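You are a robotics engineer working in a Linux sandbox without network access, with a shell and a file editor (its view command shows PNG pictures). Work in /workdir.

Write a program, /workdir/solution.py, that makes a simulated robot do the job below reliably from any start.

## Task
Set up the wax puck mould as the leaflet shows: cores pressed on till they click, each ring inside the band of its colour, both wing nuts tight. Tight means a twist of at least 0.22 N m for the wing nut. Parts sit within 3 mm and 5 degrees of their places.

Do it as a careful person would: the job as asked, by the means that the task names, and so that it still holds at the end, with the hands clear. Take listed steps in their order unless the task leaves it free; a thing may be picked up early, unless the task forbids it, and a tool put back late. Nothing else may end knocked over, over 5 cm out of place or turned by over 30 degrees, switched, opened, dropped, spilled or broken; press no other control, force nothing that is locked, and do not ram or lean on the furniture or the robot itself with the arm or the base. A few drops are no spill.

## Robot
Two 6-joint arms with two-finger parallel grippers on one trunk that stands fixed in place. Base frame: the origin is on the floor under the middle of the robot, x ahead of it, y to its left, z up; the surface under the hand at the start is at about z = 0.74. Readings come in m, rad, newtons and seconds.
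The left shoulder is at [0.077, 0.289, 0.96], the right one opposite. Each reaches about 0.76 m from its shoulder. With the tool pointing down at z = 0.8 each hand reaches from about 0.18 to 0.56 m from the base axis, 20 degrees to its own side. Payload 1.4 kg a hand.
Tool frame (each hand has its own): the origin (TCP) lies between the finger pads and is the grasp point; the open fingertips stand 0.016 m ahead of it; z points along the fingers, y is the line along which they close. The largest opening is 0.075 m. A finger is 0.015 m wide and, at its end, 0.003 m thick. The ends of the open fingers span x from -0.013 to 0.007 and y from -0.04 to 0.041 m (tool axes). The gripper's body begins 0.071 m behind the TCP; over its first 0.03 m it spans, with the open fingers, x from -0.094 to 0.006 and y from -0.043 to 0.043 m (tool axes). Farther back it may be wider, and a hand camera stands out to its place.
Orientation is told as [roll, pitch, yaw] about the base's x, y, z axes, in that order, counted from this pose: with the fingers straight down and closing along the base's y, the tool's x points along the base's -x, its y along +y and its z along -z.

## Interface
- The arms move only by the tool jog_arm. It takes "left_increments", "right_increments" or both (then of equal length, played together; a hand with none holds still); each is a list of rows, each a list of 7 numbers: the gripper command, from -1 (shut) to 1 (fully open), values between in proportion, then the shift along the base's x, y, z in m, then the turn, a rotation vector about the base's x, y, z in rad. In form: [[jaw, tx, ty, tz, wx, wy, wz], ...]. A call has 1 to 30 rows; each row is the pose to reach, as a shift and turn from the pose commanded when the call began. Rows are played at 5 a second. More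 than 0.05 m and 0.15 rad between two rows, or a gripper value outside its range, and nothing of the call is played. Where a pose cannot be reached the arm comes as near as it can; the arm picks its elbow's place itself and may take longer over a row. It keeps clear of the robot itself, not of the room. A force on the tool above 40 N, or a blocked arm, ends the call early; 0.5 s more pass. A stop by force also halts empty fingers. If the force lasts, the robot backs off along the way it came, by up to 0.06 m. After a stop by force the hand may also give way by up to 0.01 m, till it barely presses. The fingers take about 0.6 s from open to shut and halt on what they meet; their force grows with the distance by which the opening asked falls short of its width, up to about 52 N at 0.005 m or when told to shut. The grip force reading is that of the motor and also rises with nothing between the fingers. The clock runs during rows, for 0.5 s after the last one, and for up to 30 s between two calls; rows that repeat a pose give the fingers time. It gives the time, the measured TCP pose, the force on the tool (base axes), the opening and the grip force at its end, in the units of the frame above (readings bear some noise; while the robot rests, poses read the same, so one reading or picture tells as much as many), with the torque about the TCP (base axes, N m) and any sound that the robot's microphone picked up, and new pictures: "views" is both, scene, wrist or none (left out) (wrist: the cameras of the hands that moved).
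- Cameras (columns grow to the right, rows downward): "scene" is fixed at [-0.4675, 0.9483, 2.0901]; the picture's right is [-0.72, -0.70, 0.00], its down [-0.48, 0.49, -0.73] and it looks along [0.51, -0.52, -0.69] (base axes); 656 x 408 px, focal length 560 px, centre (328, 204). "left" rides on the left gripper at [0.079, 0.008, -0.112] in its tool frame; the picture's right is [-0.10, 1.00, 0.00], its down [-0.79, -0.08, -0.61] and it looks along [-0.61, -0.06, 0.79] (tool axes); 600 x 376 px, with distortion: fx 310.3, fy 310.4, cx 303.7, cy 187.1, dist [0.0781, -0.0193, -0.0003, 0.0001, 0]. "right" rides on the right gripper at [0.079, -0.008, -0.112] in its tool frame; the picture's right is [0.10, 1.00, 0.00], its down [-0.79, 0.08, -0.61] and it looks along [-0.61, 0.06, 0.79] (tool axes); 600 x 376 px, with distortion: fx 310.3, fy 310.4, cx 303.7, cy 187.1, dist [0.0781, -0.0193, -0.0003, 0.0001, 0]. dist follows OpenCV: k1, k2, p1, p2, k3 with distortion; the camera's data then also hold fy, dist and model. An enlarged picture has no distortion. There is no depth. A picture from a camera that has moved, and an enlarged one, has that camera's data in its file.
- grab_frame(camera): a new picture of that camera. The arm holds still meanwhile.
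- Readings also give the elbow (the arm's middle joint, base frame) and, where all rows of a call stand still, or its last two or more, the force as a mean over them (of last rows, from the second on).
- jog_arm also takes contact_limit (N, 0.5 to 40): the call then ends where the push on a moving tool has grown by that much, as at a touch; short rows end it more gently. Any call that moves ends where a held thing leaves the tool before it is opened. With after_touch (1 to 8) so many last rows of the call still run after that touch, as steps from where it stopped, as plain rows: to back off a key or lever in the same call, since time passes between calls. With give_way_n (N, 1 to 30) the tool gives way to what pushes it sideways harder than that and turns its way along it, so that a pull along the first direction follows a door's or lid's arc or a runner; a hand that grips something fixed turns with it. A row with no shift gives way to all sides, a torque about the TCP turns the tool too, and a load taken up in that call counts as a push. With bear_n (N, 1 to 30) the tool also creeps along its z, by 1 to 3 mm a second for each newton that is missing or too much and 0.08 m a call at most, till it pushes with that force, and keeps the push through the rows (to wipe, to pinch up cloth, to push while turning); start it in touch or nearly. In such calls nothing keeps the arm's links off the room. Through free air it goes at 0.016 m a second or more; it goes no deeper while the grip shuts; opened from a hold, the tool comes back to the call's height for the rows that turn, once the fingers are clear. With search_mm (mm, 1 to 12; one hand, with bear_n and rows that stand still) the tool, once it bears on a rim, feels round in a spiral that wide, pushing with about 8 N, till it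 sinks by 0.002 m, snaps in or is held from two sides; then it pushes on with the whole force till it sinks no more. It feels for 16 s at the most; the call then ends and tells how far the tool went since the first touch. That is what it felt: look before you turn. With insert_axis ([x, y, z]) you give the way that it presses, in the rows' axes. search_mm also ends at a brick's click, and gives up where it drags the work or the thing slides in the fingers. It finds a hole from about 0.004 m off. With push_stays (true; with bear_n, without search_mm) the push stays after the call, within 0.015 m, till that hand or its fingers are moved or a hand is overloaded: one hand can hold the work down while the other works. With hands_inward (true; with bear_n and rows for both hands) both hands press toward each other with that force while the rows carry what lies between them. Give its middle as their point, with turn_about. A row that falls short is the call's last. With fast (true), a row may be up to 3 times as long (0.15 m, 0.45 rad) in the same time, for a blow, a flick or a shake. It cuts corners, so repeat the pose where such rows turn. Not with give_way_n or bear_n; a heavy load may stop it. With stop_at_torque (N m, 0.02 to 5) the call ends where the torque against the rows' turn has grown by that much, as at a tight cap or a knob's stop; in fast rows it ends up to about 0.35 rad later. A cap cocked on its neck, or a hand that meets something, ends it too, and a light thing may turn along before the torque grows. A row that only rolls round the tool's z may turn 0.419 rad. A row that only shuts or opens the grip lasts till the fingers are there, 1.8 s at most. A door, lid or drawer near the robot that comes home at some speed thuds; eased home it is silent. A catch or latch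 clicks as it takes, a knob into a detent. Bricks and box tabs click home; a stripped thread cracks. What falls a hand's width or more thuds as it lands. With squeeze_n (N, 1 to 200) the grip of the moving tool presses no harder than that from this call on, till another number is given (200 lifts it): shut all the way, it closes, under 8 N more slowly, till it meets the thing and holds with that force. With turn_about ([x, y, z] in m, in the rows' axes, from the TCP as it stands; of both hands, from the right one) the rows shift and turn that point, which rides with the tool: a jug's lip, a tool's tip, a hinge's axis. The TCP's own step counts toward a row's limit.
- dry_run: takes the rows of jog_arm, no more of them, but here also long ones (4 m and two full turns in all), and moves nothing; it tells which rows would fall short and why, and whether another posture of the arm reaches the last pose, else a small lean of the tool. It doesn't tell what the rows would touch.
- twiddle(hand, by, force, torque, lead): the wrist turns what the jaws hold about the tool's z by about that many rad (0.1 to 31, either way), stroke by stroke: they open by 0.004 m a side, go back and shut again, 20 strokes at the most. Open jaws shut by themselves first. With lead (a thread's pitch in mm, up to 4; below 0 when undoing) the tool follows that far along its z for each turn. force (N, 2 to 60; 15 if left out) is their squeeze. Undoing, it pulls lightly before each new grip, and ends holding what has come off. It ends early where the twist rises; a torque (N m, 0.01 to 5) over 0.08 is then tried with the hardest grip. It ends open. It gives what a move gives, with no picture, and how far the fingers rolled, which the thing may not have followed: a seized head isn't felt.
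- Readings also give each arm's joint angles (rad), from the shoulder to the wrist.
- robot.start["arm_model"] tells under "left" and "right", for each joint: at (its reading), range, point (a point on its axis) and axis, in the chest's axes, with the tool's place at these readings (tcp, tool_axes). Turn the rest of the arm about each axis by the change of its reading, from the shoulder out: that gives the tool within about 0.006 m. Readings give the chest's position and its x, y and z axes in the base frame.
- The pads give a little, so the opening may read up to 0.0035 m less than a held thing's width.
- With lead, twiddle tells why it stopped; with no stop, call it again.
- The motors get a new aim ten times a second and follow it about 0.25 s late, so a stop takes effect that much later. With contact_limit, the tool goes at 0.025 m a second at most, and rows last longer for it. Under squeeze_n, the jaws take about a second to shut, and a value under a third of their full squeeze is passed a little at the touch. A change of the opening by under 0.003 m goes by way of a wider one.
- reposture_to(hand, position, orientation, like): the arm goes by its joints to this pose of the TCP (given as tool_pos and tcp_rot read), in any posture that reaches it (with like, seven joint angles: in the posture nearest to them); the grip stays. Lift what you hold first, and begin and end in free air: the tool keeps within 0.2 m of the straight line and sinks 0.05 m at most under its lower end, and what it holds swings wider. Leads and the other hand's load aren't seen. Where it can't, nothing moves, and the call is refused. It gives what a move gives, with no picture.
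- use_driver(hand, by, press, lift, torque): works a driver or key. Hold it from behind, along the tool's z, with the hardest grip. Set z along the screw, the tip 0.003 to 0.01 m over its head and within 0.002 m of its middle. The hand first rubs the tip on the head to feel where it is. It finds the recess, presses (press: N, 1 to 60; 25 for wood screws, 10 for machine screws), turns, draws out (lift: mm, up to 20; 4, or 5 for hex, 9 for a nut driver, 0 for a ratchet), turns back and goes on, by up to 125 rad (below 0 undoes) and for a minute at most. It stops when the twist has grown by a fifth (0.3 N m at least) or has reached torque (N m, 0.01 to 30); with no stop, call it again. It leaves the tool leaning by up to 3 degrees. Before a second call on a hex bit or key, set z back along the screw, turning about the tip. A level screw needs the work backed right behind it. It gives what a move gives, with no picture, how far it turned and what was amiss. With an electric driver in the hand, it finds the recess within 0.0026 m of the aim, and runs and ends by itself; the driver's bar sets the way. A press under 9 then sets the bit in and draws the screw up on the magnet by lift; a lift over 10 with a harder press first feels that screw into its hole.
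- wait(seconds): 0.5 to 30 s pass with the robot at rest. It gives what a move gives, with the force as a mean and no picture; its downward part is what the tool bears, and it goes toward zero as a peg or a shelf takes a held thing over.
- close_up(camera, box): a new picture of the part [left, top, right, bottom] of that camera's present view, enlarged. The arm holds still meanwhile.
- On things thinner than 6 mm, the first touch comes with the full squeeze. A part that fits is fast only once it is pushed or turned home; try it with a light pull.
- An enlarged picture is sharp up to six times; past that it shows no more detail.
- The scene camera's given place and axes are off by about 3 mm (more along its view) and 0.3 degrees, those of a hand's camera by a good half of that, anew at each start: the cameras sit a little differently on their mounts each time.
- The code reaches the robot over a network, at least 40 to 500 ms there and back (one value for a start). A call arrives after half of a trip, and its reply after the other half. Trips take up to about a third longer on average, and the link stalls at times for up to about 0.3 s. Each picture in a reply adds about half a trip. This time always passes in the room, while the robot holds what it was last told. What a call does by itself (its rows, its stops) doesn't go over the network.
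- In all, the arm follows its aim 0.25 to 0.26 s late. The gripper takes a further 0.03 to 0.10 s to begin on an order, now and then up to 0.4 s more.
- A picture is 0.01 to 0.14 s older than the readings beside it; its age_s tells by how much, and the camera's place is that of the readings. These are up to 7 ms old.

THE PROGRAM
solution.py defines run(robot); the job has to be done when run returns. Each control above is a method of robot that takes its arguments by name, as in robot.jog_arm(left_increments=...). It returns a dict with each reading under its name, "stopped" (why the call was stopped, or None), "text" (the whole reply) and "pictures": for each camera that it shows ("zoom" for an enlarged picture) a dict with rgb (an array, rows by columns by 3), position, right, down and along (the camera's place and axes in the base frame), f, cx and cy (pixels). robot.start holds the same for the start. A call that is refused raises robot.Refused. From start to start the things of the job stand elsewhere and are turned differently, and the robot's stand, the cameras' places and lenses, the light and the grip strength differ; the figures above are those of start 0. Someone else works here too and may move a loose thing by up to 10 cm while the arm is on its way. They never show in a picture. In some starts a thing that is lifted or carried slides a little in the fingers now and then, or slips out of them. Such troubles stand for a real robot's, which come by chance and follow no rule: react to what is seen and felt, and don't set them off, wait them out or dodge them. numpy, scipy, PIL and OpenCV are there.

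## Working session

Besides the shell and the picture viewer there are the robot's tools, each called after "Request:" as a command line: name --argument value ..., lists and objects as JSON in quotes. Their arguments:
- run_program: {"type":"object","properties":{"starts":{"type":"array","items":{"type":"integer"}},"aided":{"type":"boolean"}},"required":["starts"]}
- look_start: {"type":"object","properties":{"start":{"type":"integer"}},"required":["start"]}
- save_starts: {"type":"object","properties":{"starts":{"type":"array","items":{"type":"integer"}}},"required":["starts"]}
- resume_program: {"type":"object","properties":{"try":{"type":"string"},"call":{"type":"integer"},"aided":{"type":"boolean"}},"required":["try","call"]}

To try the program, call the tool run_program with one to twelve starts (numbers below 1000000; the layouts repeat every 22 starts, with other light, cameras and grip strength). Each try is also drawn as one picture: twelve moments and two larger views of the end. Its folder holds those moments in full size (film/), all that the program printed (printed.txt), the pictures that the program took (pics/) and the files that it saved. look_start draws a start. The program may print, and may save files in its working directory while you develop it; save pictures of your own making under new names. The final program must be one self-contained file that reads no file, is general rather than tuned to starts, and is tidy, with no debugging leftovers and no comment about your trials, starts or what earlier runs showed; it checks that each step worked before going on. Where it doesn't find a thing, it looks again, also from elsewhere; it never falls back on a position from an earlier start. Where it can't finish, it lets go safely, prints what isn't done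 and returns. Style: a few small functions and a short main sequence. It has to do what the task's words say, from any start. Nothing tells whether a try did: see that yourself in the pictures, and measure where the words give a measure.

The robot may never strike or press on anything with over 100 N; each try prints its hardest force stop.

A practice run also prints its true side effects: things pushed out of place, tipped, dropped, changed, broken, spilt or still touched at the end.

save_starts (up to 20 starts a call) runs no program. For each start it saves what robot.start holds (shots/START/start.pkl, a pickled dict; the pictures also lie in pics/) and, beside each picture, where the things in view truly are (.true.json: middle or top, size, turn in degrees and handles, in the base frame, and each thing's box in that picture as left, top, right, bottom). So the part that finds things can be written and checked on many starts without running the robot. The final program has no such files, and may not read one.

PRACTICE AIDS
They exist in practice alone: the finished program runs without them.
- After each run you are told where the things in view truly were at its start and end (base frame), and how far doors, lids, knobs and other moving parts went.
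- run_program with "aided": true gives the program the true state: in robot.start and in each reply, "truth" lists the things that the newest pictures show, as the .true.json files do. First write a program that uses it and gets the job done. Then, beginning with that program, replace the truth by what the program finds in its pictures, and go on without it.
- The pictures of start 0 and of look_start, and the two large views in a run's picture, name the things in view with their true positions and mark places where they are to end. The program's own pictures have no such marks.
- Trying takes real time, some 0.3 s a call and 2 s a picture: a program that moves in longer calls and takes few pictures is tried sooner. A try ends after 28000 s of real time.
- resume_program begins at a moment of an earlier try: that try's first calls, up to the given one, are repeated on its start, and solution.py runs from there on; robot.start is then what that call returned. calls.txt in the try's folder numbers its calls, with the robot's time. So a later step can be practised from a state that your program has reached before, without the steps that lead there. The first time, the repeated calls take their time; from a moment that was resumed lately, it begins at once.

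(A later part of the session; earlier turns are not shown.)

```bash
cd /workdir; ls; ls src dev runs; cat dev/mk.sh; wc -l src/*.py dev/*.py
```

```text
dev
pics
runs
shots
solution.py
src
start0
dev:
cal.pkl
cal1.py
cal2.py
cal3.py
cal4.py
cal5.py
cal6.py
dims.py
e1.py
e2.py
e3.py
e4.py
e5.py
e6.py
e7.py
fing.py
fing2.py
lag.py
lib0.py
mk.sh
mont.py
off.py
stiff.py
vis0.py
x_common.py

runs:
002_start0
004_start5
005_start21
005_start3
006_start21
007_start5
008_start5
009_start7
010_start21
011_start21

src:
a_geo.py
b_view.py
c_base.py
c_parts.py
d_arm.py
z_dev.py
cd /workdir; cat src/[a-y]_*.py src/z_dev.py dev/x_common.py dev/$1.py > solution.py
  127 src/a_geo.py
  102 src/b_view.py
   19 src/c_base.py
   98 src/c_parts.py
   93 src/d_arm.py
   26 src/z_dev.py
   68 dev/cal1.py
   32 dev/cal2.py
   20 dev/cal3.py
   26 dev/cal4.py
   40 dev/cal5.py
   22 dev/cal6.py
   41 dev/dims.py
   25 dev/e1.py
   22 dev/e2.py
   13 dev/e3.py
   15 dev/e4.py
   21 dev/e5.py
   27 dev/e6.py
   14 dev/e7.py
   20 dev/fing.py
   41 dev/fing2.py
   17 dev/lag.py
   68 dev/lib0.py
    9 dev/mont.py
   22 dev/off.py
   17 dev/stiff.py
   27 dev/vis0.py
   63 dev/x_common.py
 1135 total
```

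```bash
cd /workdir; cat src/a_geo.py src/b_view.py src/c_base.py
```

```text
"""Sets up the wax puck mould: discs, cores, rings, clamp plate, washers, wing nuts."""
import itertools

import cv2
import numpy as np
from scipy.ndimage import gaussian_filter1d
from scipy.optimize import least_squares
from scipy.spatial.transform import Rotation

MM = 0.001
TABLE = 0.74
X, Y, Z = np.eye(3)
inv, norm = np.linalg.inv, np.linalg.norm


class Failed(Exception):
    """A step did not work."""


# ---------------------------------------------------------------- poses (4 x 4, stackable)

def shift(v):
    v = np.asarray(v, float)
    pose = np.tile(np.eye(4), v.shape[:-1] + (1, 1))
    pose[..., :3, 3] = v
    return pose


def turn(axis, angle=1.0):
    v = np.asarray(angle, float)[..., None] * axis
    pose = shift(0 * v)
    pose[..., :3, :3] = Rotation.from_rotvec(v.reshape(-1, 3)).as_matrix().reshape(v.shape + (3,))
    return pose


def place_of(pose):
    return pose[..., :3, 3]


def yaw_of(pose):
    return np.arctan2(-pose[..., 0, 1], pose[..., 1, 1])


def tilt_of(pose):
    return np.arccos(np.clip(pose[..., 2, 2], -1, 1))


def carried(pose, points):
    return points @ pose[..., :3, :3].swapaxes(-1, -2) + pose[..., None, :3, 3]


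def nudged(pose, step):
    """The pose shifted by step[:3] and turned about its own origin by step[3:]."""
    return shift(place_of(pose) + step[..., :3]) @ turn(step[..., 3:]) @ shift(-place_of(pose)) @ pose


def step_between(start, end):
    spin = Rotation.from_matrix(end[..., :3, :3] @ start[..., :3, :3].swapaxes(-1, -2))
    return np.concatenate([place_of(end) - place_of(start), spin.as_rotvec()], -1)


def wrapped(angle, period=2 * np.pi):
    return (angle + period / 2) % period - period / 2


def grid(*axes):
    return np.stack(np.meshgrid(*axes, indexing="ij"), -1).reshape(-1, len(axes))


def spread(half, step):
    return np.arange(-int(half / step), int(half / step) + 1) * step


# ---------------------------------------------------------------- the arms' geometry

AXES = np.array([Z, Y, Y, Y, X, Z])
LINKS = np.array([[.02, 0, 0], [0, 0, .264], [.245, 0, .06], [0, 0, -.074], [0, 0, 0], [-.044, 0, -.1663]])
DOWN = turn(Y, np.pi)
STIFFNESS = np.array([80, 80, 80, 10, 10, 10])
BACKLASH = np.array([.0017, 0, 0, 0, .0004, .0004])


def shoulder(side):
    return np.array([.06, .3 * side, .96])


def tool_pose(side, joints):
    pose = shift(shoulder(side))
    for k in range(6):
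        pose = pose @ turn(AXES[k], joints[..., k]) @ shift(LINKS[k])
    return pose @ DOWN


def joints_for(side, pose):
    """The joint angles for a tool pose, and how much farther the wrist could still stretch."""
    flange = shift(-shoulder(side)) @ pose @ DOWN @ shift(-LINKS[5])
    wrist = place_of(flange)
    swing = np.arctan2(wrist[..., 1], wrist[..., 0])
    m = turn(Z, -swing) @ flange
    pitch = np.arctan2(m[..., 0, 2], m[..., 2, 2])
    out = norm(wrist[..., :2], axis=-1) - LINKS[0, 0] - LINKS[3, 2] * np.sin(pitch)
    up = wrist[..., 2] - LINKS[3, 2] * np.cos(pitch)
    upper, fore, span = norm(LINKS[1]), norm(LINKS[2]), np.hypot(out, up)
    bend = np.arccos(np.clip((span ** 2 - upper ** 2 - fore ** 2) / (2 * upper * fore), -1, 1))
    lift = np.arctan2(out, up) - np.arctan2(fore * np.sin(bend), upper + fore * np.cos(bend))
    elbow = bend - np.arctan2(LINKS[2, 0], LINKS[2, 2])
    return np.stack([swing, lift, elbow, pitch - lift - elbow, -np.arcsin(np.clip(m[..., 1, 2], -1, 1)),
                     np.arctan2(m[..., 1, 0], m[..., 1, 1])], -1), upper + fore - span


# How far off the readings may be: arm mount, joint zeros, sag under gravity.
ERROR_SIZES = np.r_[[.008] * 3, .02, .02, .002, [.03] * 6, .03, .05, .12]


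def true_tool_pose(side, joints, error):
    pitches = np.cumsum(joints[..., 1:4], -1)
    levers = np.sin(pitches + [0, 1.33, 0]) * [.42, .25, -.07]
    true = joints + error[6:12]
    true[..., 1:4] += error[12:15] * np.cumsum(levers[..., ::-1], -1)[..., ::-1]
    mount = shift(shoulder(side))
    return nudged(mount, error[:6]) @ inv(mount) @ tool_pose(side, true)


def hand_frame(yaw, lean):
    """The tool's axes when it faces along yaw, fingertips leaning ahead, and closes level."""
    return turn(Z, yaw) @ turn(Y, -np.asarray(lean)) @ DOWN


# ---------------------------------------------------------------- seeing

class View:
    """A picture with its lens and the camera's pose."""

    def __init__(self, picture):
        self.rgb = picture["rgb"].astype(np.float32)
        self.focal = np.array([picture["f"], picture.get("fy", picture["f"])])
        self.centre = np.array([picture["cx"], picture["cy"]]) - 0.5
        self.lens = picture.get("dist", [0] * 5)
        axes = np.array([picture["right"], picture["down"], picture["along"]]).T
        self.pose = shift(picture["position"]) @ turn(Rotation.from_matrix(axes).as_rotvec())
        self.size = np.array(self.rgb.shape[1::-1])

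    def pixels(self, points):
        local = (points - place_of(self.pose)) @ self.pose[:3, :3]
        flat = np.clip(local[..., :2] / np.maximum(local[..., 2:], 1e-4), -9, 9)
        r2 = np.minimum((flat ** 2).sum(-1, keepdims=True), 2)
        k1, k2, p1, p2, k3 = self.lens
        slant = np.array([p2, p1])
        bent = flat * (1 + r2 * (k1 + r2 * (k2 + r2 * k3)) + 2 * (flat @ slant)[..., None]) + r2 * slant
        return bent * self.focal + self.centre

    def pixel_size(self, point):
        return max((point - place_of(self.pose)) @ self.pose[:3, 2], .02) / self.focal[0]


def sample(image, pixels, outside=np.nan):
    flat = pixels.reshape(-1, 2).astype(np.float32)
    block = np.resize(flat, (len(flat) // 1024 + 1, 1024, 2))
    values = cv2.remap(image, block, None, cv2.INTER_LINEAR, borderValue=(outside,) * 4)
    return values.reshape((-1,) + image.shape[2:])[:len(flat)].reshape(pixels.shape[:-1] + image.shape[2:])


# An outline has a row for each edge point: place, direction, and the change of colour across it (0 if unknown).

def circle(radius, height, count=40, at=(0, 0), inward=(0, 0, 0)):
    angle = np.linspace(0, 2 * np.pi, count, endpoint=False)
    out = np.c_[np.cos(angle), np.sin(angle), 0 * angle]
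    return np.c_[out * radius + [*at, height], np.cross(Z, out), np.tile(inward, (count, 1))]


def line(start, end, count, leftward=(0, 0, 0)):
    along = np.subtract(end, start)
    points = start + along * (np.arange(count)[:, None] + .5) / count
    return np.c_[points, np.tile(along / norm(along), (count, 1)), np.tile(leftward, (count, 1))]


def drawn(view, pose, outline):
    """Where an outline falls in the picture, and the normals to it there."""
    at = view.pixels(carried(pose, outline[:, :3]))
    along = view.pixels(carried(pose, outline[:, :3] + 1e-4 * outline[:, 3:6])) - at
    return at, along[..., ::-1] * [1, -1] / (norm(along, axis=-1, keepdims=True) + 1e-12)


def edge_strength(slope, colour):
    known = norm(colour, axis=-1)
    signed = np.maximum((slope * colour).sum(-1), 0) / np.maximum(known, 1e-6)
    return np.nan_to_num(np.where(known > 0, signed, norm(slope, axis=-1)))


def edge_scores(view, poses, outline, blur, contrast=12):
    """For each pose, how much of the outline lies on edges of the picture, from 0 to 1."""
    soft = cv2.GaussianBlur(view.rgb, (0, 0), blur)
    at, normal = drawn(view, poses, outline)
    across, down = (sample(cv2.Sobel(soft, -1, *d) * (2.5 * blur / 8), at, 0) for d in ((1, 0), (0, 1)))
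    strength = edge_strength(across * normal[..., :1] + down * normal[..., 1:], outline[:, 6:])
    askew = norm(across * normal[..., 1:] - down * normal[..., :1], axis=-1)
    strength = np.maximum(strength - askew, 0)
    return (strength / (strength + contrast)).mean(-1)


def nearest_edges(view, pose, outline, reach):
    """For each point of the outline, the distance (pixels) to the likeliest edge and that edge's weight."""
    at, normal = drawn(view, pose, outline)
    offsets = spread(reach + 4, .5)
    profile = sample(view.rgb, at[:, None] + offsets[:, None] * normal[:, None])
    strength = edge_strength(gaussian_filter1d(profile, 2, axis=1, order=1) * 7, outline[:, None, 6:])
    before, middle, after = strength[:, 4:-6], strength[:, 5:-5], strength[:, 6:-4]
    weight = (middle > before) * (middle >= after) * (before * after > 0) * middle ** 2 / (middle ** 2 + 15 ** 2)
    best = np.arange(len(at)), (weight * middle ** .3 * np.exp(-(offsets[5:-5] / reach) ** 2)).argmax(1)
    fine = (after - before)[best] / np.maximum((2 * middle - before - after)[best], 1e-6) / 4
    return offsets[5:-5][best[1]] + np.clip(fine, -1, 1), weight[best]


def fit_pose(view, pose, outline, doubt, reach, expected=None):
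    """Pulls an outline onto the picture's edges: the pose, the share that lies on edges, the information matrix."""
    expected = pose if expected is None else expected
    prior = np.diag(1 / np.square(doubt))
    for reach in np.geomspace(max(reach / view.pixel_size(place_of(pose)), 2), 1.5, 6):
        offsets, weight = nearest_edges(view, pose, outline, reach)
        at, normal = drawn(view, pose, outline)
        slopes = ((drawn(view, nudged(pose, 1e-5 * np.eye(6)), outline)[0] - at) * normal).sum(-1).T / 1e-5
        step, drift = np.zeros(6), step_between(expected, pose)
        for scale in np.geomspace(reach, reach / 3, 5):
            trust = weight / (1 + ((offsets - slopes @ step) / scale) ** 2) ** 2 / scale ** 2
            information = slopes.T @ (slopes * trust[:, None])
            step = np.linalg.solve(information + prior, slopes.T @ (trust * offsets) - prior @ drift)
        pose = nudged(pose, step)
    return pose, np.mean((abs(offsets - slopes @ step) < 1) * (weight > .2)), information


# ---------------------------------------------------------------- the mould base; its origin is the middle of its top

BASE_TOP = TABLE + .0145
BANDS = {(.041, .04): "orange", (-.041, -.04): "orange", (.041, -.04): "teal", (-.041, .04): "teal"}
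TINTS = {"orange": np.array([1, -.1, -.9]), "teal": np.array([-1, .5, .5])}
STUDS = [(.1, 0), (-.1, 0)]
BAND_EDGES = np.vstack([circle(radius, 0, 48, at, sign * TINTS[colour])
                        for at, colour in BANDS.items() for radius, sign in ((.0283, -1), (.0330, 1))])


def find_bands(view, pose, reach):
    """The base's pose, from its coloured bands, when it lies within reach of the given pose."""
    step = 2 * MM
    poses = shift(grid(spread(reach, step), spread(reach, step), [0])) @ pose
    blur = max(step / view.pixel_size(place_of(pose)) / 2, 1)
    pose = poses[edge_scores(view, poses, BAND_EDGES[::3], blur).argmax()]
    return fit_pose(view, pose, BAND_EDGES, [.02] * 3 + [.05] * 3, 8 * MM)
```

```bash
cd /workdir; cat src/c_parts.py src/d_arm.py src/z_dev.py
```

```text
# ---------------------------------------------------------------- the parts; each has its origin in the middle of its foot

DARKER = -np.ones(3)


def facing(outline, eye, sign=1):
    """The half of a level circle that faces the eye (or, with sign -1, faces away)."""
    return outline[sign * ((eye - outline[:, :3]) * np.cross(outline[:, 3:6], Z)).sum(1) > 0]


def flanks(eye, low, high, count=12):
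    """The two straight silhouette lines of a cone between two (radius, height) levels."""
    (r0, z0), (r1, z1) = low, high
    half = np.arccos(np.clip((r0 + (r1 - r0) * (eye[2] - z0) / (z1 - z0)) / norm(eye[:2]), -1, 1))
    outs = [np.array([np.cos(a), np.sin(a), 0]) for a in np.arctan2(eye[1], eye[0]) + np.array([-half, half])]
    return np.vstack([line(r0 * out + z0 * Z, r1 * out + z1 * Z, count) for out in outs])


def disc_edges(eye):
    return np.vstack([circle(.01765, .009, inward=DARKER), circle(.01525, .009, inward=-DARKER),
                      facing(circle(.0225, .009), eye, -1), facing(circle(.0235, .001), eye)])


def core_edges(eye):
    return np.vstack([facing(circle(.0075, .0005, 60), eye), flanks(eye, (.0075, .001), (.0075, .01), 8),
                      flanks(eye, (.0075, .01), (.0065, .039)), facing(circle(.0063, .0396), eye, -1)])


def ring_edges(eye):
    return np.vstack([facing(circle(.028, .001, 80), eye), flanks(eye, (.028, .002), (.028, .029)),
                      facing(circle(.0249, .031, 60), eye), facing(circle(.0271, .031, 60), eye, -1)])


def plate_edges(eye):
    corners = np.array([[.112, .07, .005], [-.112, .07, .005], [-.112, -.07, .005], [.112, -.07, .005]])
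    return np.vstack([line(corners[k - 1], corners[k], 24, -DARKER) for k in range(4)]
                     + [circle(.0175, .005, 32, at) for at in BANDS] + [circle(.005, .005, 12, at) for at in STUDS])


def washer_edges(eye):
    return np.vstack([circle(.011, .005, 60), circle(.0045, .005, 30), facing(circle(.011, 0), eye)])


def nut_edges(eye):
    wings = [line(np.array([.0085, side * .0017, .013]) * [end, 1, 1], [end * .015, side * .0017, .0192], 8)
             for end in (1, -1) for side in (1, -1)]
    hub = np.vstack([circle(.0076, .012), circle(.0047, .012, 30), facing(circle(.008, .0005), eye)])
    return np.vstack(wings + [hub[abs(hub[:, 1]) > .002]])


class Kind:
    """A sort of part: its size, how it looks, and where and how hard the fingertips hold it."""

    def __init__(self, name, radius, height, edges, width, tip_height, squeeze, foot=TABLE):
        self.name, self.radius, self.height, self.edges = name, radius, height, edges
        self.width, self.tip_height, self.squeeze, self.foot = width, tip_height, squeeze, foot

    def outline(self, view, pose):
        return self.edges(place_of(inv(pose) @ view.pose))

    def grasp(self, yaw, lean):
        """The tool's pose in the part's frame, with the fingertips' lowest corner just behind its axis."""
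        behind = np.clip(1.5 * MM / np.tan(np.maximum(lean, .01)), 2 * MM, 7.5 * MM)
        rise = self.tip_height - .015 * np.sin(np.minimum(lean, 0))
        corner = np.stack([-behind, 0 * behind, rise], -1)
        return turn(Z, yaw) @ shift(corner) @ hand_frame(0, lean) @ shift([-.0075, 0, -.016])


DISC = Kind("disc", .0235, .009, disc_edges, .047, .0015, 40, TABLE + .018)
CORE = Kind("core", .0075, .04, core_edges, .0145, .014, 40)
RING = Kind("ring", .028, .031, ring_edges, .056, .011, 30)
PLATE = Kind("plate", .13, .033, plate_edges, .024, .011, 200)
WASHER = Kind("washer", .011, .005, washer_edges, .022, .0005, 30)
NUT = Kind("wing nut", .019, .02, nut_edges, .016, .003, 40)


def finger_edges():
    """The silhouette of the open fingers in their own hand's camera (tool frame)."""
    chains = ([(-51.3, 39.5, -38), (-30.8, 38.5, -12), (-11.8, 37.5, 9)], [(7, 37.6, 17.9), (7, 38.6, 17.9)],
              [(7, 39.9, 9), (7, 43.4, -12), (7, 48.9, -26), (7, 59.1, -50)])
    return np.vstack([line(*(np.array(ends) * [MM, side * MM, MM]), 10, -side * DARKER)
                      for side in (1, -1) for chain in chains for ends in zip(chain, chain[1:])])


def locate(view, pose, outline, doubt):
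    """Searches around a pose for an outline, then fits it: the pose and the share of it that lies on edges."""
    size = view.pixel_size(place_of(pose))
    step = max(max(doubt[:3]) / 6, 1.5 * size)
    depth = 2 / norm(view.pose[:3, 2] / doubt[:3])
    sight = place_of(pose) - place_of(view.pose)
    cell = grid(spread(2.5 * max(doubt[:3]), step), spread(2.5 * max(doubt[:3]), step), [-depth, 0, depth])
    plane = np.array([X, Y]) if doubt[2] < doubt[0] else view.pose[:3, :2].T
    steps = cell @ np.vstack([plane, sight / norm(sight)])
    scores = edge_scores(view, shift(steps) @ pose, outline[::2], max(step / size / 1.5, 1))
    best = (scores - .004 * ((steps / doubt[:3]) ** 2).sum(1)).argmax()
    return fit_pose(view, shift(steps[best]) @ pose, outline, doubt, max(1.5 * step, .6 * MM), pose)[:2]


# ---------------------------------------------------------------- one arm

class Arm:
    """Moves one arm to true poses, by a model of how its readings are off."""

    def __init__(self, robot, name):
        self.robot, self.name, self.side = robot, name, 1 if name == "left" else -1
        self.reply, self.lash = robot.start, np.zeros(6)
        self.error = np.zeros(len(ERROR_SIZES))
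        self.mount = inv(self.reading) @ View(robot.start["pictures"][name]).pose
        self.opening = .075

    def read(self, what):
        return np.array(self.reply[f"{self.name}_{what}"])

    @property
    def reading(self):
        spin = Rotation.from_euler("xyz", self.read("tcp_rot")).as_rotvec()
        return shift(self.read("tool_pos")) @ turn(spin) @ DOWN

    @property
    def joints(self):
        return joints_for(self.side, self.reading)[0]

    @property
    def pose(self):
        return true_tool_pose(self.side, self.joints + self.lash, self.error)

    def joints_to(self, pose):
        aim = pose
        for _ in range(4):
            joints, slack = joints_for(self.side, aim)
            aim = pose @ inv(true_tool_pose(self.side, joints, self.error)) @ tool_pose(self.side, joints)
        return joints, slack

    def play(self, poses, start=None, **options):
        """Plays a list of poses in the readings' frame; a stop ends it."""
        start = self.reading if start is None else start
        jaw = float(np.clip(self.opening / .0375 - 1, -1, 1))
        for k in range(0, len(poses), 30):
            rows = [[jaw, *row] for row in step_between(start, poses[k:k + 30]).tolist()]
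            before = self.joints
            self.reply = self.robot.jog_arm(**{f"{self.name}_increments": rows}, **options)
            self.lash = np.clip(self.lash + before - self.joints, -BACKLASH, BACKLASH)
            start = poses[k:k + 30][-1]
            if self.reply["stopped"]:
                break

    def go(self, pose, pace=.03, **options):
        start, end = self.joints, self.joints_to(pose)[0]
        end = end - np.clip(self.lash + 3 * (start + self.lash - end), -BACKLASH, BACKLASH)
        path = tool_pose(self.side, np.linspace(start, end, 11))
        steps = step_between(path[:-1], path[1:]) * 10
        count = int(max(norm(steps[:, :3], axis=1).max() / pace, norm(steps[:, 3:], axis=1).max() / .13)) + 1
        self.play(tool_pose(self.side, np.linspace(start, end, count + 1)[1:]), **options)

    def settle(self, pose, tolerance=.5 * MM, pace=.02, tries=6):
        for _ in range(tries):
            miss = step_between(self.pose, pose)
            if norm(miss[:2]) < tolerance and abs(miss[2]) < 2 * tolerance and norm(miss[3:]) < .015:
                break
            self.go(pose, pace)

    def strain(self, force, torque=(0, 0, 0)):
        """How far each soft joint's aim must lie beyond it for the tool to push so."""
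        poses = tool_pose(self.side, self.joints + 1e-5 * np.eye(7, 6))
        return step_between(poses[6], poses[:6]) / 1e-5 @ np.r_[force, torque] / STIFFNESS

    def grip(self, opening, squeeze=200):
        self.opening = opening
        self.play(np.array([self.reading] * 2), squeeze_n=squeeze)
        return float(self.read("finger_gap"))

    def look(self, point=None, radius=None):
        """A picture from the hand's camera, enlarged around a point if one is given."""
        pose = self.pose @ self.mount
        if point is None:
            view = View(self.robot.grab_frame(camera=self.name)["pictures"][self.name])
        else:
            whole = View(self.robot.start["pictures"][self.name])
            whole.pose = pose
            view = enlarged(self.robot, self.name, whole, point, radius)
        view.pose = pose
        return view


def enlarged(robot, camera, whole, point, radius):
    half = np.clip(radius / whole.pixel_size(point) / whole.size[1], 1 / 12, 1 / 2) * whole.size
    middle = np.clip(whole.pixels(point), half, whole.size - half)
    box = [int(round(v)) for v in (*(middle - half), *(middle + half))]
    return View(robot.close_up(camera=camera, box=box)["pictures"]["zoom"])


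# ---- development only
import pickle, time
np.set_printoptions(precision=4,suppress=True,linewidth=200)
class Logged:
    def __init__(s,robot):
        s._r=robot; s.start=robot.start; s.Refused=robot.Refused; s.LOG=[]; s._log('start',{},robot.start); s.truth=robot.start.get('truth')
    def _log(s,name,kw,rep):
        d={k:v for k,v in rep.items() if k!='pictures'}
        if rep.get('pictures'): d['pics']={c:{**p,'rgb':cv2.imencode('.png',p['rgb'],[cv2.IMWRITE_PNG_COMPRESSION,1])[1]} for c,p in rep['pictures'].items()}
        if rep.get('truth'): s.truth=rep['truth']
        s.LOG.append((name,kw,d))
    def note(s,**kw): s.LOG[-1][2].setdefault('note',{}).update(kw)
    def save(s): pickle.dump(s.LOG,open('log.pkl','wb'))
    def __getattr__(s,name):
        def f(**kw):
            rep=getattr(s._r,name)(**kw); s._log(name,kw,rep)
            if rep.get('stopped'): print('  #%d stopped:'%(len(s.LOG)-1),rep['stopped'])
            for k in rep:
                if 'sound' in k or 'heard' in k: print('  #%d'%(len(s.LOG)-1),k,rep[k])
            return rep
        return f
_look=Arm.look
def _look2(self,*a,**k):
    v=_look(self,*a,**k); self.robot.note(pose=v.pose.copy(),tool=self.pose,arm=self.name,joints=self.joints,error=self.error.copy(),args=a); return v
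Arm.look=_look2
```

```bash
cd /workdir; cat dev/x_common.py dev/e7.py dev/off.py; cat runs/011_start21/printed.txt | cut -c1-220
```

```text
def reachable(arm,pose,margin=.008):
    j,slack=arm.joints_to(pose)
    return (slack>margin)&(j[...,3]<-.08)&(abs(j[...,5])<2.0)&(abs(j[...,4])<1.45)&(j[...,2]<1.4)
def azimuth(arm,p): d=p-shoulder(arm.side); return np.arctan2(d[1],d[0])
def park(arm): arm.go(shift([.25,.5*arm.side,.96])@hand_frame(.5*arm.side,0),.045)
def truths(robot,n): return [t for t in robot.truth if t['name']==n]
def calibrate(arm,base):
    v=arm.look(); v.pose=arm.mount; F,sh=locate(v,np.eye(4),finger_edges(),np.array([.002]*3+[.002]*3)); arm.mount=inv(F)@arm.mount; print('fingers',sh,step_between(np.eye(4),F)*1000)
    obs=[]; c=place_of(base); az=azimuth(arm,c)
    for yaw,lean,d in[(-1.2,0,.22),(-.6,.4,.33),(0,-.15,.3),(0,.55,.22),(.6,.1,.2),(1.2,.3,.3)]:
        for k in range(20):
            R=hand_frame(az+yaw*.95**k,lean+.03*k); T=shift(c)@R@shift(-np.array([.079,0,-.112])-d*np.array([-.36,0,.933]))
            T[2,3]=max(T[2,3],.85)
            if reachable(arm,T): break
        arm.go(T,.04); v=arm.look(); P,share,info=find_bands(v,base,.03)
        if share>.3: obs.append((arm.joints+arm.lash,inv(v.pose)@P,np.linalg.cholesky(inv(inv(info)+np.diag(np.square([.0005]*3+[.001]*3))))))
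        J,S,W=map(np.array,zip(*obs))
        def res(u): return np.r_[(step_between(base,true_tool_pose(arm.side,J,u*ERROR_SIZES)@arm.mount@S)[:,None]@W).ravel(),u]
        r=least_squares(res,arm.error/ERROR_SIZES); arm.error=r.x*ERROR_SIZES
        print('cal',round(share,2),step_between(base,P)*1000,round(r.cost,1))
    print(arm.error*1000)

def run(robot):
    robot=Logged(robot)
    try: go(robot)
    finally: robot.save()
def up(h): return shift([0,0,h])
def st(arm,tag,T=None):
    print('  #%d %s'%(len(arm.robot.LOG)-1,tag),'' if T is None else (step_between(T,arm.pose)*1000).round(1),'F',arm.read('wrist_force'),'M',arm.read('torque'),'gap',arm.read('finger_gap'),arm.read('grip_force'))
def travel(arm,T,z=.865):
    a=arm.pose; arm.go(up(max(z-a[2,3],0))@a,.03); arm.go(up(max(z-T[2,3],0))@T,.04); arm.go(T,.02)
def see(arm,kind,P,doubt):
    v=arm.look(place_of(P)+Z*kind.height/2,max(kind.radius,kind.height/2)*1.15+3*doubt[0])
    Q,s=locate(v,P,kind.outline(v,P),np.array(doubt)); arm.robot.note(kind=kind.name,fit=Q,guess=P,doubt=doubt)
    print('  see',kind.name,round(s,2),(step_between(P,Q)*1000).round(1)); return Q
def pick(arm,kind,P,yaw,lean):
    arm.opening=min(kind.width+.014,.075)
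    G=lambda P:shift(place_of(P))@kind.grasp(yaw,lean)
    travel(arm,up(kind.height-kind.tip_height+.02)@G(P))
    P=see(arm,kind,P,[.004,.004,.002,.005,.005,.1])
    arm.settle(up(kind.height-kind.tip_height+.004)@G(P),.001); arm.settle(G(P),.0007,.01); st(arm,'at grasp',G(P))
    P=see(arm,kind,P,[.001,.001,.001,.005,.005,.03]); arm.settle(G(P),.0007,.01)
    held=inv(arm.pose)@P; held[1,3]=0
    arm.grip(0,kind.squeeze); st(arm,'closed',G(P))
    arm.go(up(.03)@G(P),.01); st(arm,'lifted',up(.03)@G(P))
    return inv(arm.pose)@see(arm,kind,arm.pose@held,[.001,.001,.001,.03,.03,.03])
def rebase(arm,base):
    v=arm.look(); Q,s,I=fit_pose(v,base,BAND_EDGES,[.002]*3+[.005]*3,.004); print('  base',round(s,2),(step_between(base,Q)*1000).round(1)); return Q
def hover(arm,kind,held,base,seat,entry):
    travel(arm,up(entry+.03)@base@seat@inv(held))
    for h in(.012,.003):
        base=rebase(arm,base)
        held=inv(arm.pose)@see(arm,kind,arm.pose@held,[.001,.001,.001,.03,.03,.03])
        T=base@seat@inv(held)
        arm.settle(up(entry+h)@T,.0005,.01); st(arm,'hover',T)
    rebase(arm,base)
    return T,held
def push(arm,F,n=6,M=(0,0,0),**kw):
    j=arm.joints; s=arm.strain(F,M)
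    arm.play(tool_pose(arm.side,j+np.linspace(0,1,n+1)[1:,None]*s),**kw)
    return lambda:arm.play(tool_pose(arm.side,j+np.linspace(1,0,n+1)[1:,None]*s),start=tool_pose(arm.side,j+s))
def seat_for(arm,base,at,z,held,dyaw=0):
    p=place_of(base@shift([*at,0])); return shift([*at,z])@turn(Z,azimuth(arm,p)+dyaw-yaw_of(base)-yaw_of(inv(held)))
def go(robot):
    L,R=Arm(robot,'left'),Arm(robot,'right')
    t=truths(robot,'mould base')[0]; T0=robot.truth
    base=shift([*t['centre'][:2],BASE_TOP])@turn(Z,np.radians(t['yaw']))
    park(L);calibrate(R,base);park(R);calibrate(L,base)
    pickle.dump((L.error,R.error,L.mount,R.mount,base,robot.start),open('/workdir/dev/cal.pkl','wb'))
    print('CAL DONE',len(robot.LOG)-1)
    for t,at,lean in zip([t for t in T0 if t['name']=='stamp disc'],BANDS,(.6,.1,.35,.35)):
        P=shift([*t['centre'][:2],DISC.foot]); print('disc',at,lean)
        held=pick(L,DISC,P,azimuth(L,place_of(P)),lean)
        T,held=hover(L,DISC,held,base,seat_for(L,base,at,0,held),.019)
        L.go(up(.008)@T,.003); st(L,'in',T)
        L.go(up(-.003)@T,.003); st(L,'down',T); L.look()
        L.grip(.058); L.go(up(.04)@T,.01); see(L,DISC,rebase(L,base)@shift([*at,0]),[.001]*3+[.03]*3)
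# offline helpers: from off import *
import glob,sys
for _f in sorted(glob.glob('/workdir/src/[a-y]_*.py')): exec(compile(open(_f).read(),_f,'exec'))
import pickle,time
from vis0 import show
np.set_printoptions(precision=2,suppress=True,linewidth=200)
def load(run):
    r=sorted(glob.glob(f'/workdir/runs/{run}*/log.pkl'))[0] if '_' not in run else f'/workdir/runs/{run}/log.pkl'
    return pickle.load(open(r,'rb'))
def view_of(d):
    p=dict(list(d['pics'].values())[0])
    if p['rgb'].ndim<3: p['rgb']=cv2.imdecode(p['rgb'],1)
    v=View(p); v.note=d.get('note',{})
    if 'pose' in v.note: v.pose=v.note['pose']
    return v
def rect(v,T,w,h,res):
    g=grid(-np.arange(-h/2,h/2,res),np.arange(-w/2,w/2,res),[0])[:,[1,0,2]]
    return sample(v.rgb,v.pixels(carried(T,g)),0).reshape(len(np.arange(-h/2,h/2,res)),-1,3).copy()
def overlay(v,pose,outline,im=None,col=(255,0,255)):
    im=v.rgb.copy() if im is None else im
    for q in v.pixels(carried(pose,outline[:,:3])): cv2.circle(im,(int(q[0]*16),int(q[1]*16)),14,col,-1,cv2.LINE_8,4)
    return im
fingers 0.7833333333333333 [-3.0192 -0.5973  2.2785 -2.0496  0.8328  0.3931]
cal 0.88 [ -2.7621  -4.6255   0.3797 -13.0571  35.567    3.2807] 1.0
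cal 1.0 [ 2.1792 -0.0779  0.8606  6.0752 -5.9453 -2.2952] 2.4
cal 0.93 [-0.4938  0.7339  0.1874 -0.3379  0.1241  0.2074] 3.4
cal 0.87 [ 0.5229  0.9575 -0.6725 -0.0787  1.8472  1.6064] 4.8
cal 0.79 [-1.0426  0.7717  0.8156  1.2133  0.7292 -0.2034] 8.5
cal 0.98 [-0.4954  1.2413  0.7686  1.484  -0.7555  2.424 ] 13.2
[ -9.788   -0.4145   3.5229 -13.4194   1.8953  -0.0131  -2.9402   3.6077   2.4893 -46.5117   4.8729  -1.0055 -13.1     13.9738  63.5   ]
fingers 0.575 [-0.5016 -2.1278 -1.9798  0.046  -0.3693  0.4327]
cal 0.8 [  2.2395   1.7124   2.8643   8.3268  21.1544 -19.7822] 1.3
cal 0.99 [-1.7139  1.6937 -3.4519  3.5622  3.4973  0.2029] 1.9
cal 0.9 [-1.5658  0.9889 -1.2723  4.2146  4.544  -1.5035] 7.9
cal 0.86 [ 0.3074 -1.3005  1.8075 -4.7798 -1.0058  3.4668] 11.4
cal 0.77 [-0.2729 -0.095  -0.0489  0.2546  1.0017 -1.0412] 11.8
cal 0.99 [-0.8722  0.2116 -0.6873 -3.1723  3.0337  1.3088] 14.5
[ -6.5767   7.0207   0.2244   0.7507 -21.9573  -0.0454 -10.2286  17.622   -5.5673 -34.309   -1.4338  32.0002  12.1947   4.7887  86.5957]
CAL DONE 28
disc (0.041, 0.04) 0.6
  see disc 1.0 [2.5 3.  2.3 0.9 0.4 0. ]
  #36 at grasp [-0.2  0.1 -1.1 -1.3  2.2  2.1] F [-0.5 -0.1 -0.7] M [ 0.   -0.01 -0.04] gap 0.0608 0.2
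  see disc 0.97 [ 0.2  0.  -0.7  0.8  1.8  0. ]
  #38 closed [-0.2 -0.2 -0.3 -1.7 -2.   1.3] F [-0.8  0.4  0.8] M [-0.02  0.03 -0.01] gap 0.0468 32.9
  #39 lifted [-8.1 -1.9 -6.4 -6.2 27.4 -0.3] F [-0.3  0.5 -3. ] M [ 0.01 -0.02  0.02] gap 0.0468 32.7
  see disc 0.98 [-0.   0.2 -0.   0.3  2.8 -0. ]
  base 0.26 [-0.6 -0.4 -0.2 -1.4 -0.7  0.9]
  see disc 0.98 [ 0.  -0.  -0.   0.1 -0.1 -0. ]
  #51 hover [-0.   0.  30.3 -1.4 -1.8  4.3] F [ 1.4 -1.7 -1.4] M [ 0.02  0.02 -0.03] gap 0.0468 32.8
  base 0.43 [-0.2 -0.9  0.4 -1.3  0.1  0.4]
  see disc 0.97 [ 0.  -0.  -0.  -0.2 -0.2 -0. ]
  #59 hover [-0.   1.3 20.1  5.1  2.6 -0.2] F [ 1.6 -2.  -2.1] M [ 0.03  0.06 -0.01] gap 0.0468 33.0
  base 0.44 [0.5 0.6 1.  0.8 1.8 1.2]
  #61 in [  2.8  -3.   19.4 -14.1 -18.9  -2.9] F [ 1.5 -1.8  0.9] M [ 0.04  0.04 -0.02] gap 0.0468 32.5
  #62 down [  9.3  -8.6  15.1 -34.9 -42.9  -2.9] F [-1.3  3.1  3.8] M [ 0.03  0.05 -0.03] gap 0.0468 32.9
  base 0.52 [-1.4 -1.  -0.4 -0.5  1.4 -0.4]
  see disc 0.19 [ 0.4 -0.5  0.8 -7.8 -7.1  0. ]
disc (-0.041, -0.04) 0.1
  see disc 0.98 [ 2.4  2.4  2.5  0.4 -3.  -0.2]
  #73 at grasp [ 0.   0.2 -0.1  1.6 -1.4  3. ] F [0.2 0.7 0.6] M [-0.03  0.01 -0.03] gap 0.0604 0.1
  see disc 0.98 [ 0.1  0.3 -1.1  1.3  0.8  0.1]
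  #75 closed [-0.8  0.1  1.1  2.7  2.6  2.7] F [-0.1 -0.1  1.4] M [ 0.   -0.02 -0.03] gap 0.0463 35.9
  #76 lifted [-2.6  0.  -4.9  0.  14.6 -0.6] F [-1.5  0.3 -1.5] M [ 0.02 -0.01  0.02] gap 0.0463 35.4
  see disc 0.97 [ 1.   0.1  0.3  1.7 -3.5 -0. ]
  base 0.71 [-0.6 -1.  -0.  -0.3 -0.8 -2.6]
  see disc 0.96 [-0.   0.   0.   0.3  0.8 -0. ]
  #85 hover [ 0.2 -0.4 30.2  1.  -0.5  0. ] F [ 0.7  0.  -0.3] M [ 0.   -0.02  0.02] gap 0.0463 35.2
  base 0.72 [ 0.1  0.7 -0.8  1.4  1.5  1.6]
  see disc 0.97 [ 0.  -0.  -0.  -0.9  0.1 -0. ]
  #93 hover [ 0.5 -0.4 22.3  1.3 -0.1 -2.1] F [-1.4  0.9 -0.6] M [ 0.    0.02 -0.02] gap 0.0463 36.0
  base 0.71 [-0.1 -0.4  0.   0.1  0.  -0.1]
  #95 in [ 2.  -1.6 20.  -5.2 -7.7 -0.9] F [ 0.7 -0.5  4.9] M [0.01 0.03 0.02] gap 0.0463 35.8
  #96 down [  4.3  -3.5  14.5 -20.  -25.1  -1.2] F [ 0.3 -0.9  8.3] M [ 0.02 -0.04  0.01] gap 0.0464 36.3
  base 0.74 [-0.7 -0.6 -0.3  0.6  0.9 -1.5]
  see disc 0.13 [-0.2  0.2 -0.1 19.7  6.1 -0. ]
disc (0.041, -0.04) 0.35
  see disc 0.95 [ 1.3  2.3  2.1 -0.4 -0.5 -0. ]
  #108 at grasp [-0.4  0.2 -0.2 -2.6  2.  -2.5] F [0.6 0.  1. ] M [-0.04 -0.01 -0.01] gap 0.0607 0.2
  see disc 0.99 [ 0.3 -0.6 -0.6  2.4  0.6  0. ]
  #114 closed [-0.9  0.5 -0.1  2.9  1.8 -2. ] F [-1.   0.6 -0.6] M [0.01 0.02 0.  ] gap 0.0465 33.4
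  #115 lifted [-3.3  1.  -3.8  5.2 12.5 -3.7] F [ 0.3 -0.1 -1.3] M [ 0.03  0.   -0.01] gap 0.0465 32.9
  see disc 0.99 [ 0.2  0.1 -0.7 -4.2 -2.7  0. ]
  base 0.58 [-1.5 -0.9 -0.4  0.7  0.5 -0.1]
  see disc 0.98 [ 0.1 -0.1 -0.1 -0.9 -0.7 -0. ]
  #127 hover [ 1.5 -1.1 32.6 -3.  -4.2  1.1] F [ 0.6 -1.  -0.8] M [0.   0.04 0.  ] gap 0.0465 33.0
  base 0.57 [ 0.4 -0.5  0.6 -2.  -1.1 -0.8]
  see disc 0.98 [-0.  -0.  -0.  -0.2  0.4 -0. ]
  #135 hover [-0.3  1.  19.9  1.   5.4  1.3] F [-2.5  1.6 -0.6] M [-0.02  0.01  0.02] gap 0.0465 33.0
  base 0.54 [ 0.3  0.8 -0.9 -0.1  1.1  0.7]
  #137 in [-0.2  1.4 11.1 -2.9 -3.6 -6. ] F [ 1.9 -1.8 -0.9] M [-0.02  0.01  0.  ] gap 0.0465 32.7
  #138 down [-0.5  0.9  0.3  4.8 -2.   1.7] F [-1.2  1.4  0.3] M [-0.04  0.02  0.01] gap 0.0465 32.8
  base 0.6 [-1.2 -0.6 -0.9 -0.6  1.9 -0.1]
  see disc 0.96 [-0.6  0.8  1.6 -3.  -1.5  0. ]
disc (-0.041, 0.04) 0.35
  see disc 0.99 [ 0.9  0.9  1.5  0.1 -1.7 -0.1]
  #149 at grasp [ 0.3 -0.   0.3 -1.6 -2.4  1.8] F [0.6 0.5 0. ] M [ 0.   -0.04  0.01] gap 0.0607 0.1
  see disc 1.0 [ 0.1  0.8 -0.5 -0.1  1.5  0. ]
  #152 closed [-1.   0.2 -0.6  2.6  5.6  1.7] F [-1.  -0.7 -0.4] M [ 0.03 -0.02  0.04] gap 0.0465 32.9
  #153 lifted [-4.4  2.4 -7.2  9.8 24.1 -0.1] F [ 0.5  0.7 -1.8] M [-0.05 -0.02  0.01] gap 0.0465 32.8
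  see disc 0.98 [ 0.6 -0.1  0.3  1.  -1.9 -0. ]
  base 0.56 [-0.7 -0.6 -0.1  0.3 -0.1 -2.1]
  see disc 1.0 [ 0.1 -0.1 -0.1 -1.1 -0.4 -0. ]
  #163 hover [-0.   0.  31.1 -0.   4.3 -2.6] F [-0.5  1.4 -2.2] M [-0.03 -0.03  0.01] gap 0.0465 33.0
  base 0.52 [ 0.8  0.5 -0.4  0.7  0.3  2.8]
  see disc 0.99 [ 0.  -0.  -0.  -0.  -0.5 -0. ]
  #171 hover [-0.3  0.  21.2 -0.1  2.8 -0.1] F [-1.1  0.3 -1.4] M [0.02 0.01 0.  ] gap 0.0465 32.4
  base 0.48 [-0.3 -0.3 -0.1 -0.2  0.2 -0.8]
  #173 in [  2.5  -0.7  19.5  -1.9 -13.1   2.2] F [0.4 0.7 3.5] M [ 0.03  0.04 -0.01] gap 0.0465 32.6
  #174 down [ 10.9  -7.1  15.6 -27.7 -52.   -5.6] F [-1.4  1.1  3.7] M [0.02 0.06 0.01] gap 0.0465 33.1
  base 0.59 [-0.4 -0.6  0.3 -0.4 -0.2 -0.8]
  see disc 0.05 [-0.1 -1.4  1.1  2.2 -1.  -0. ]
```

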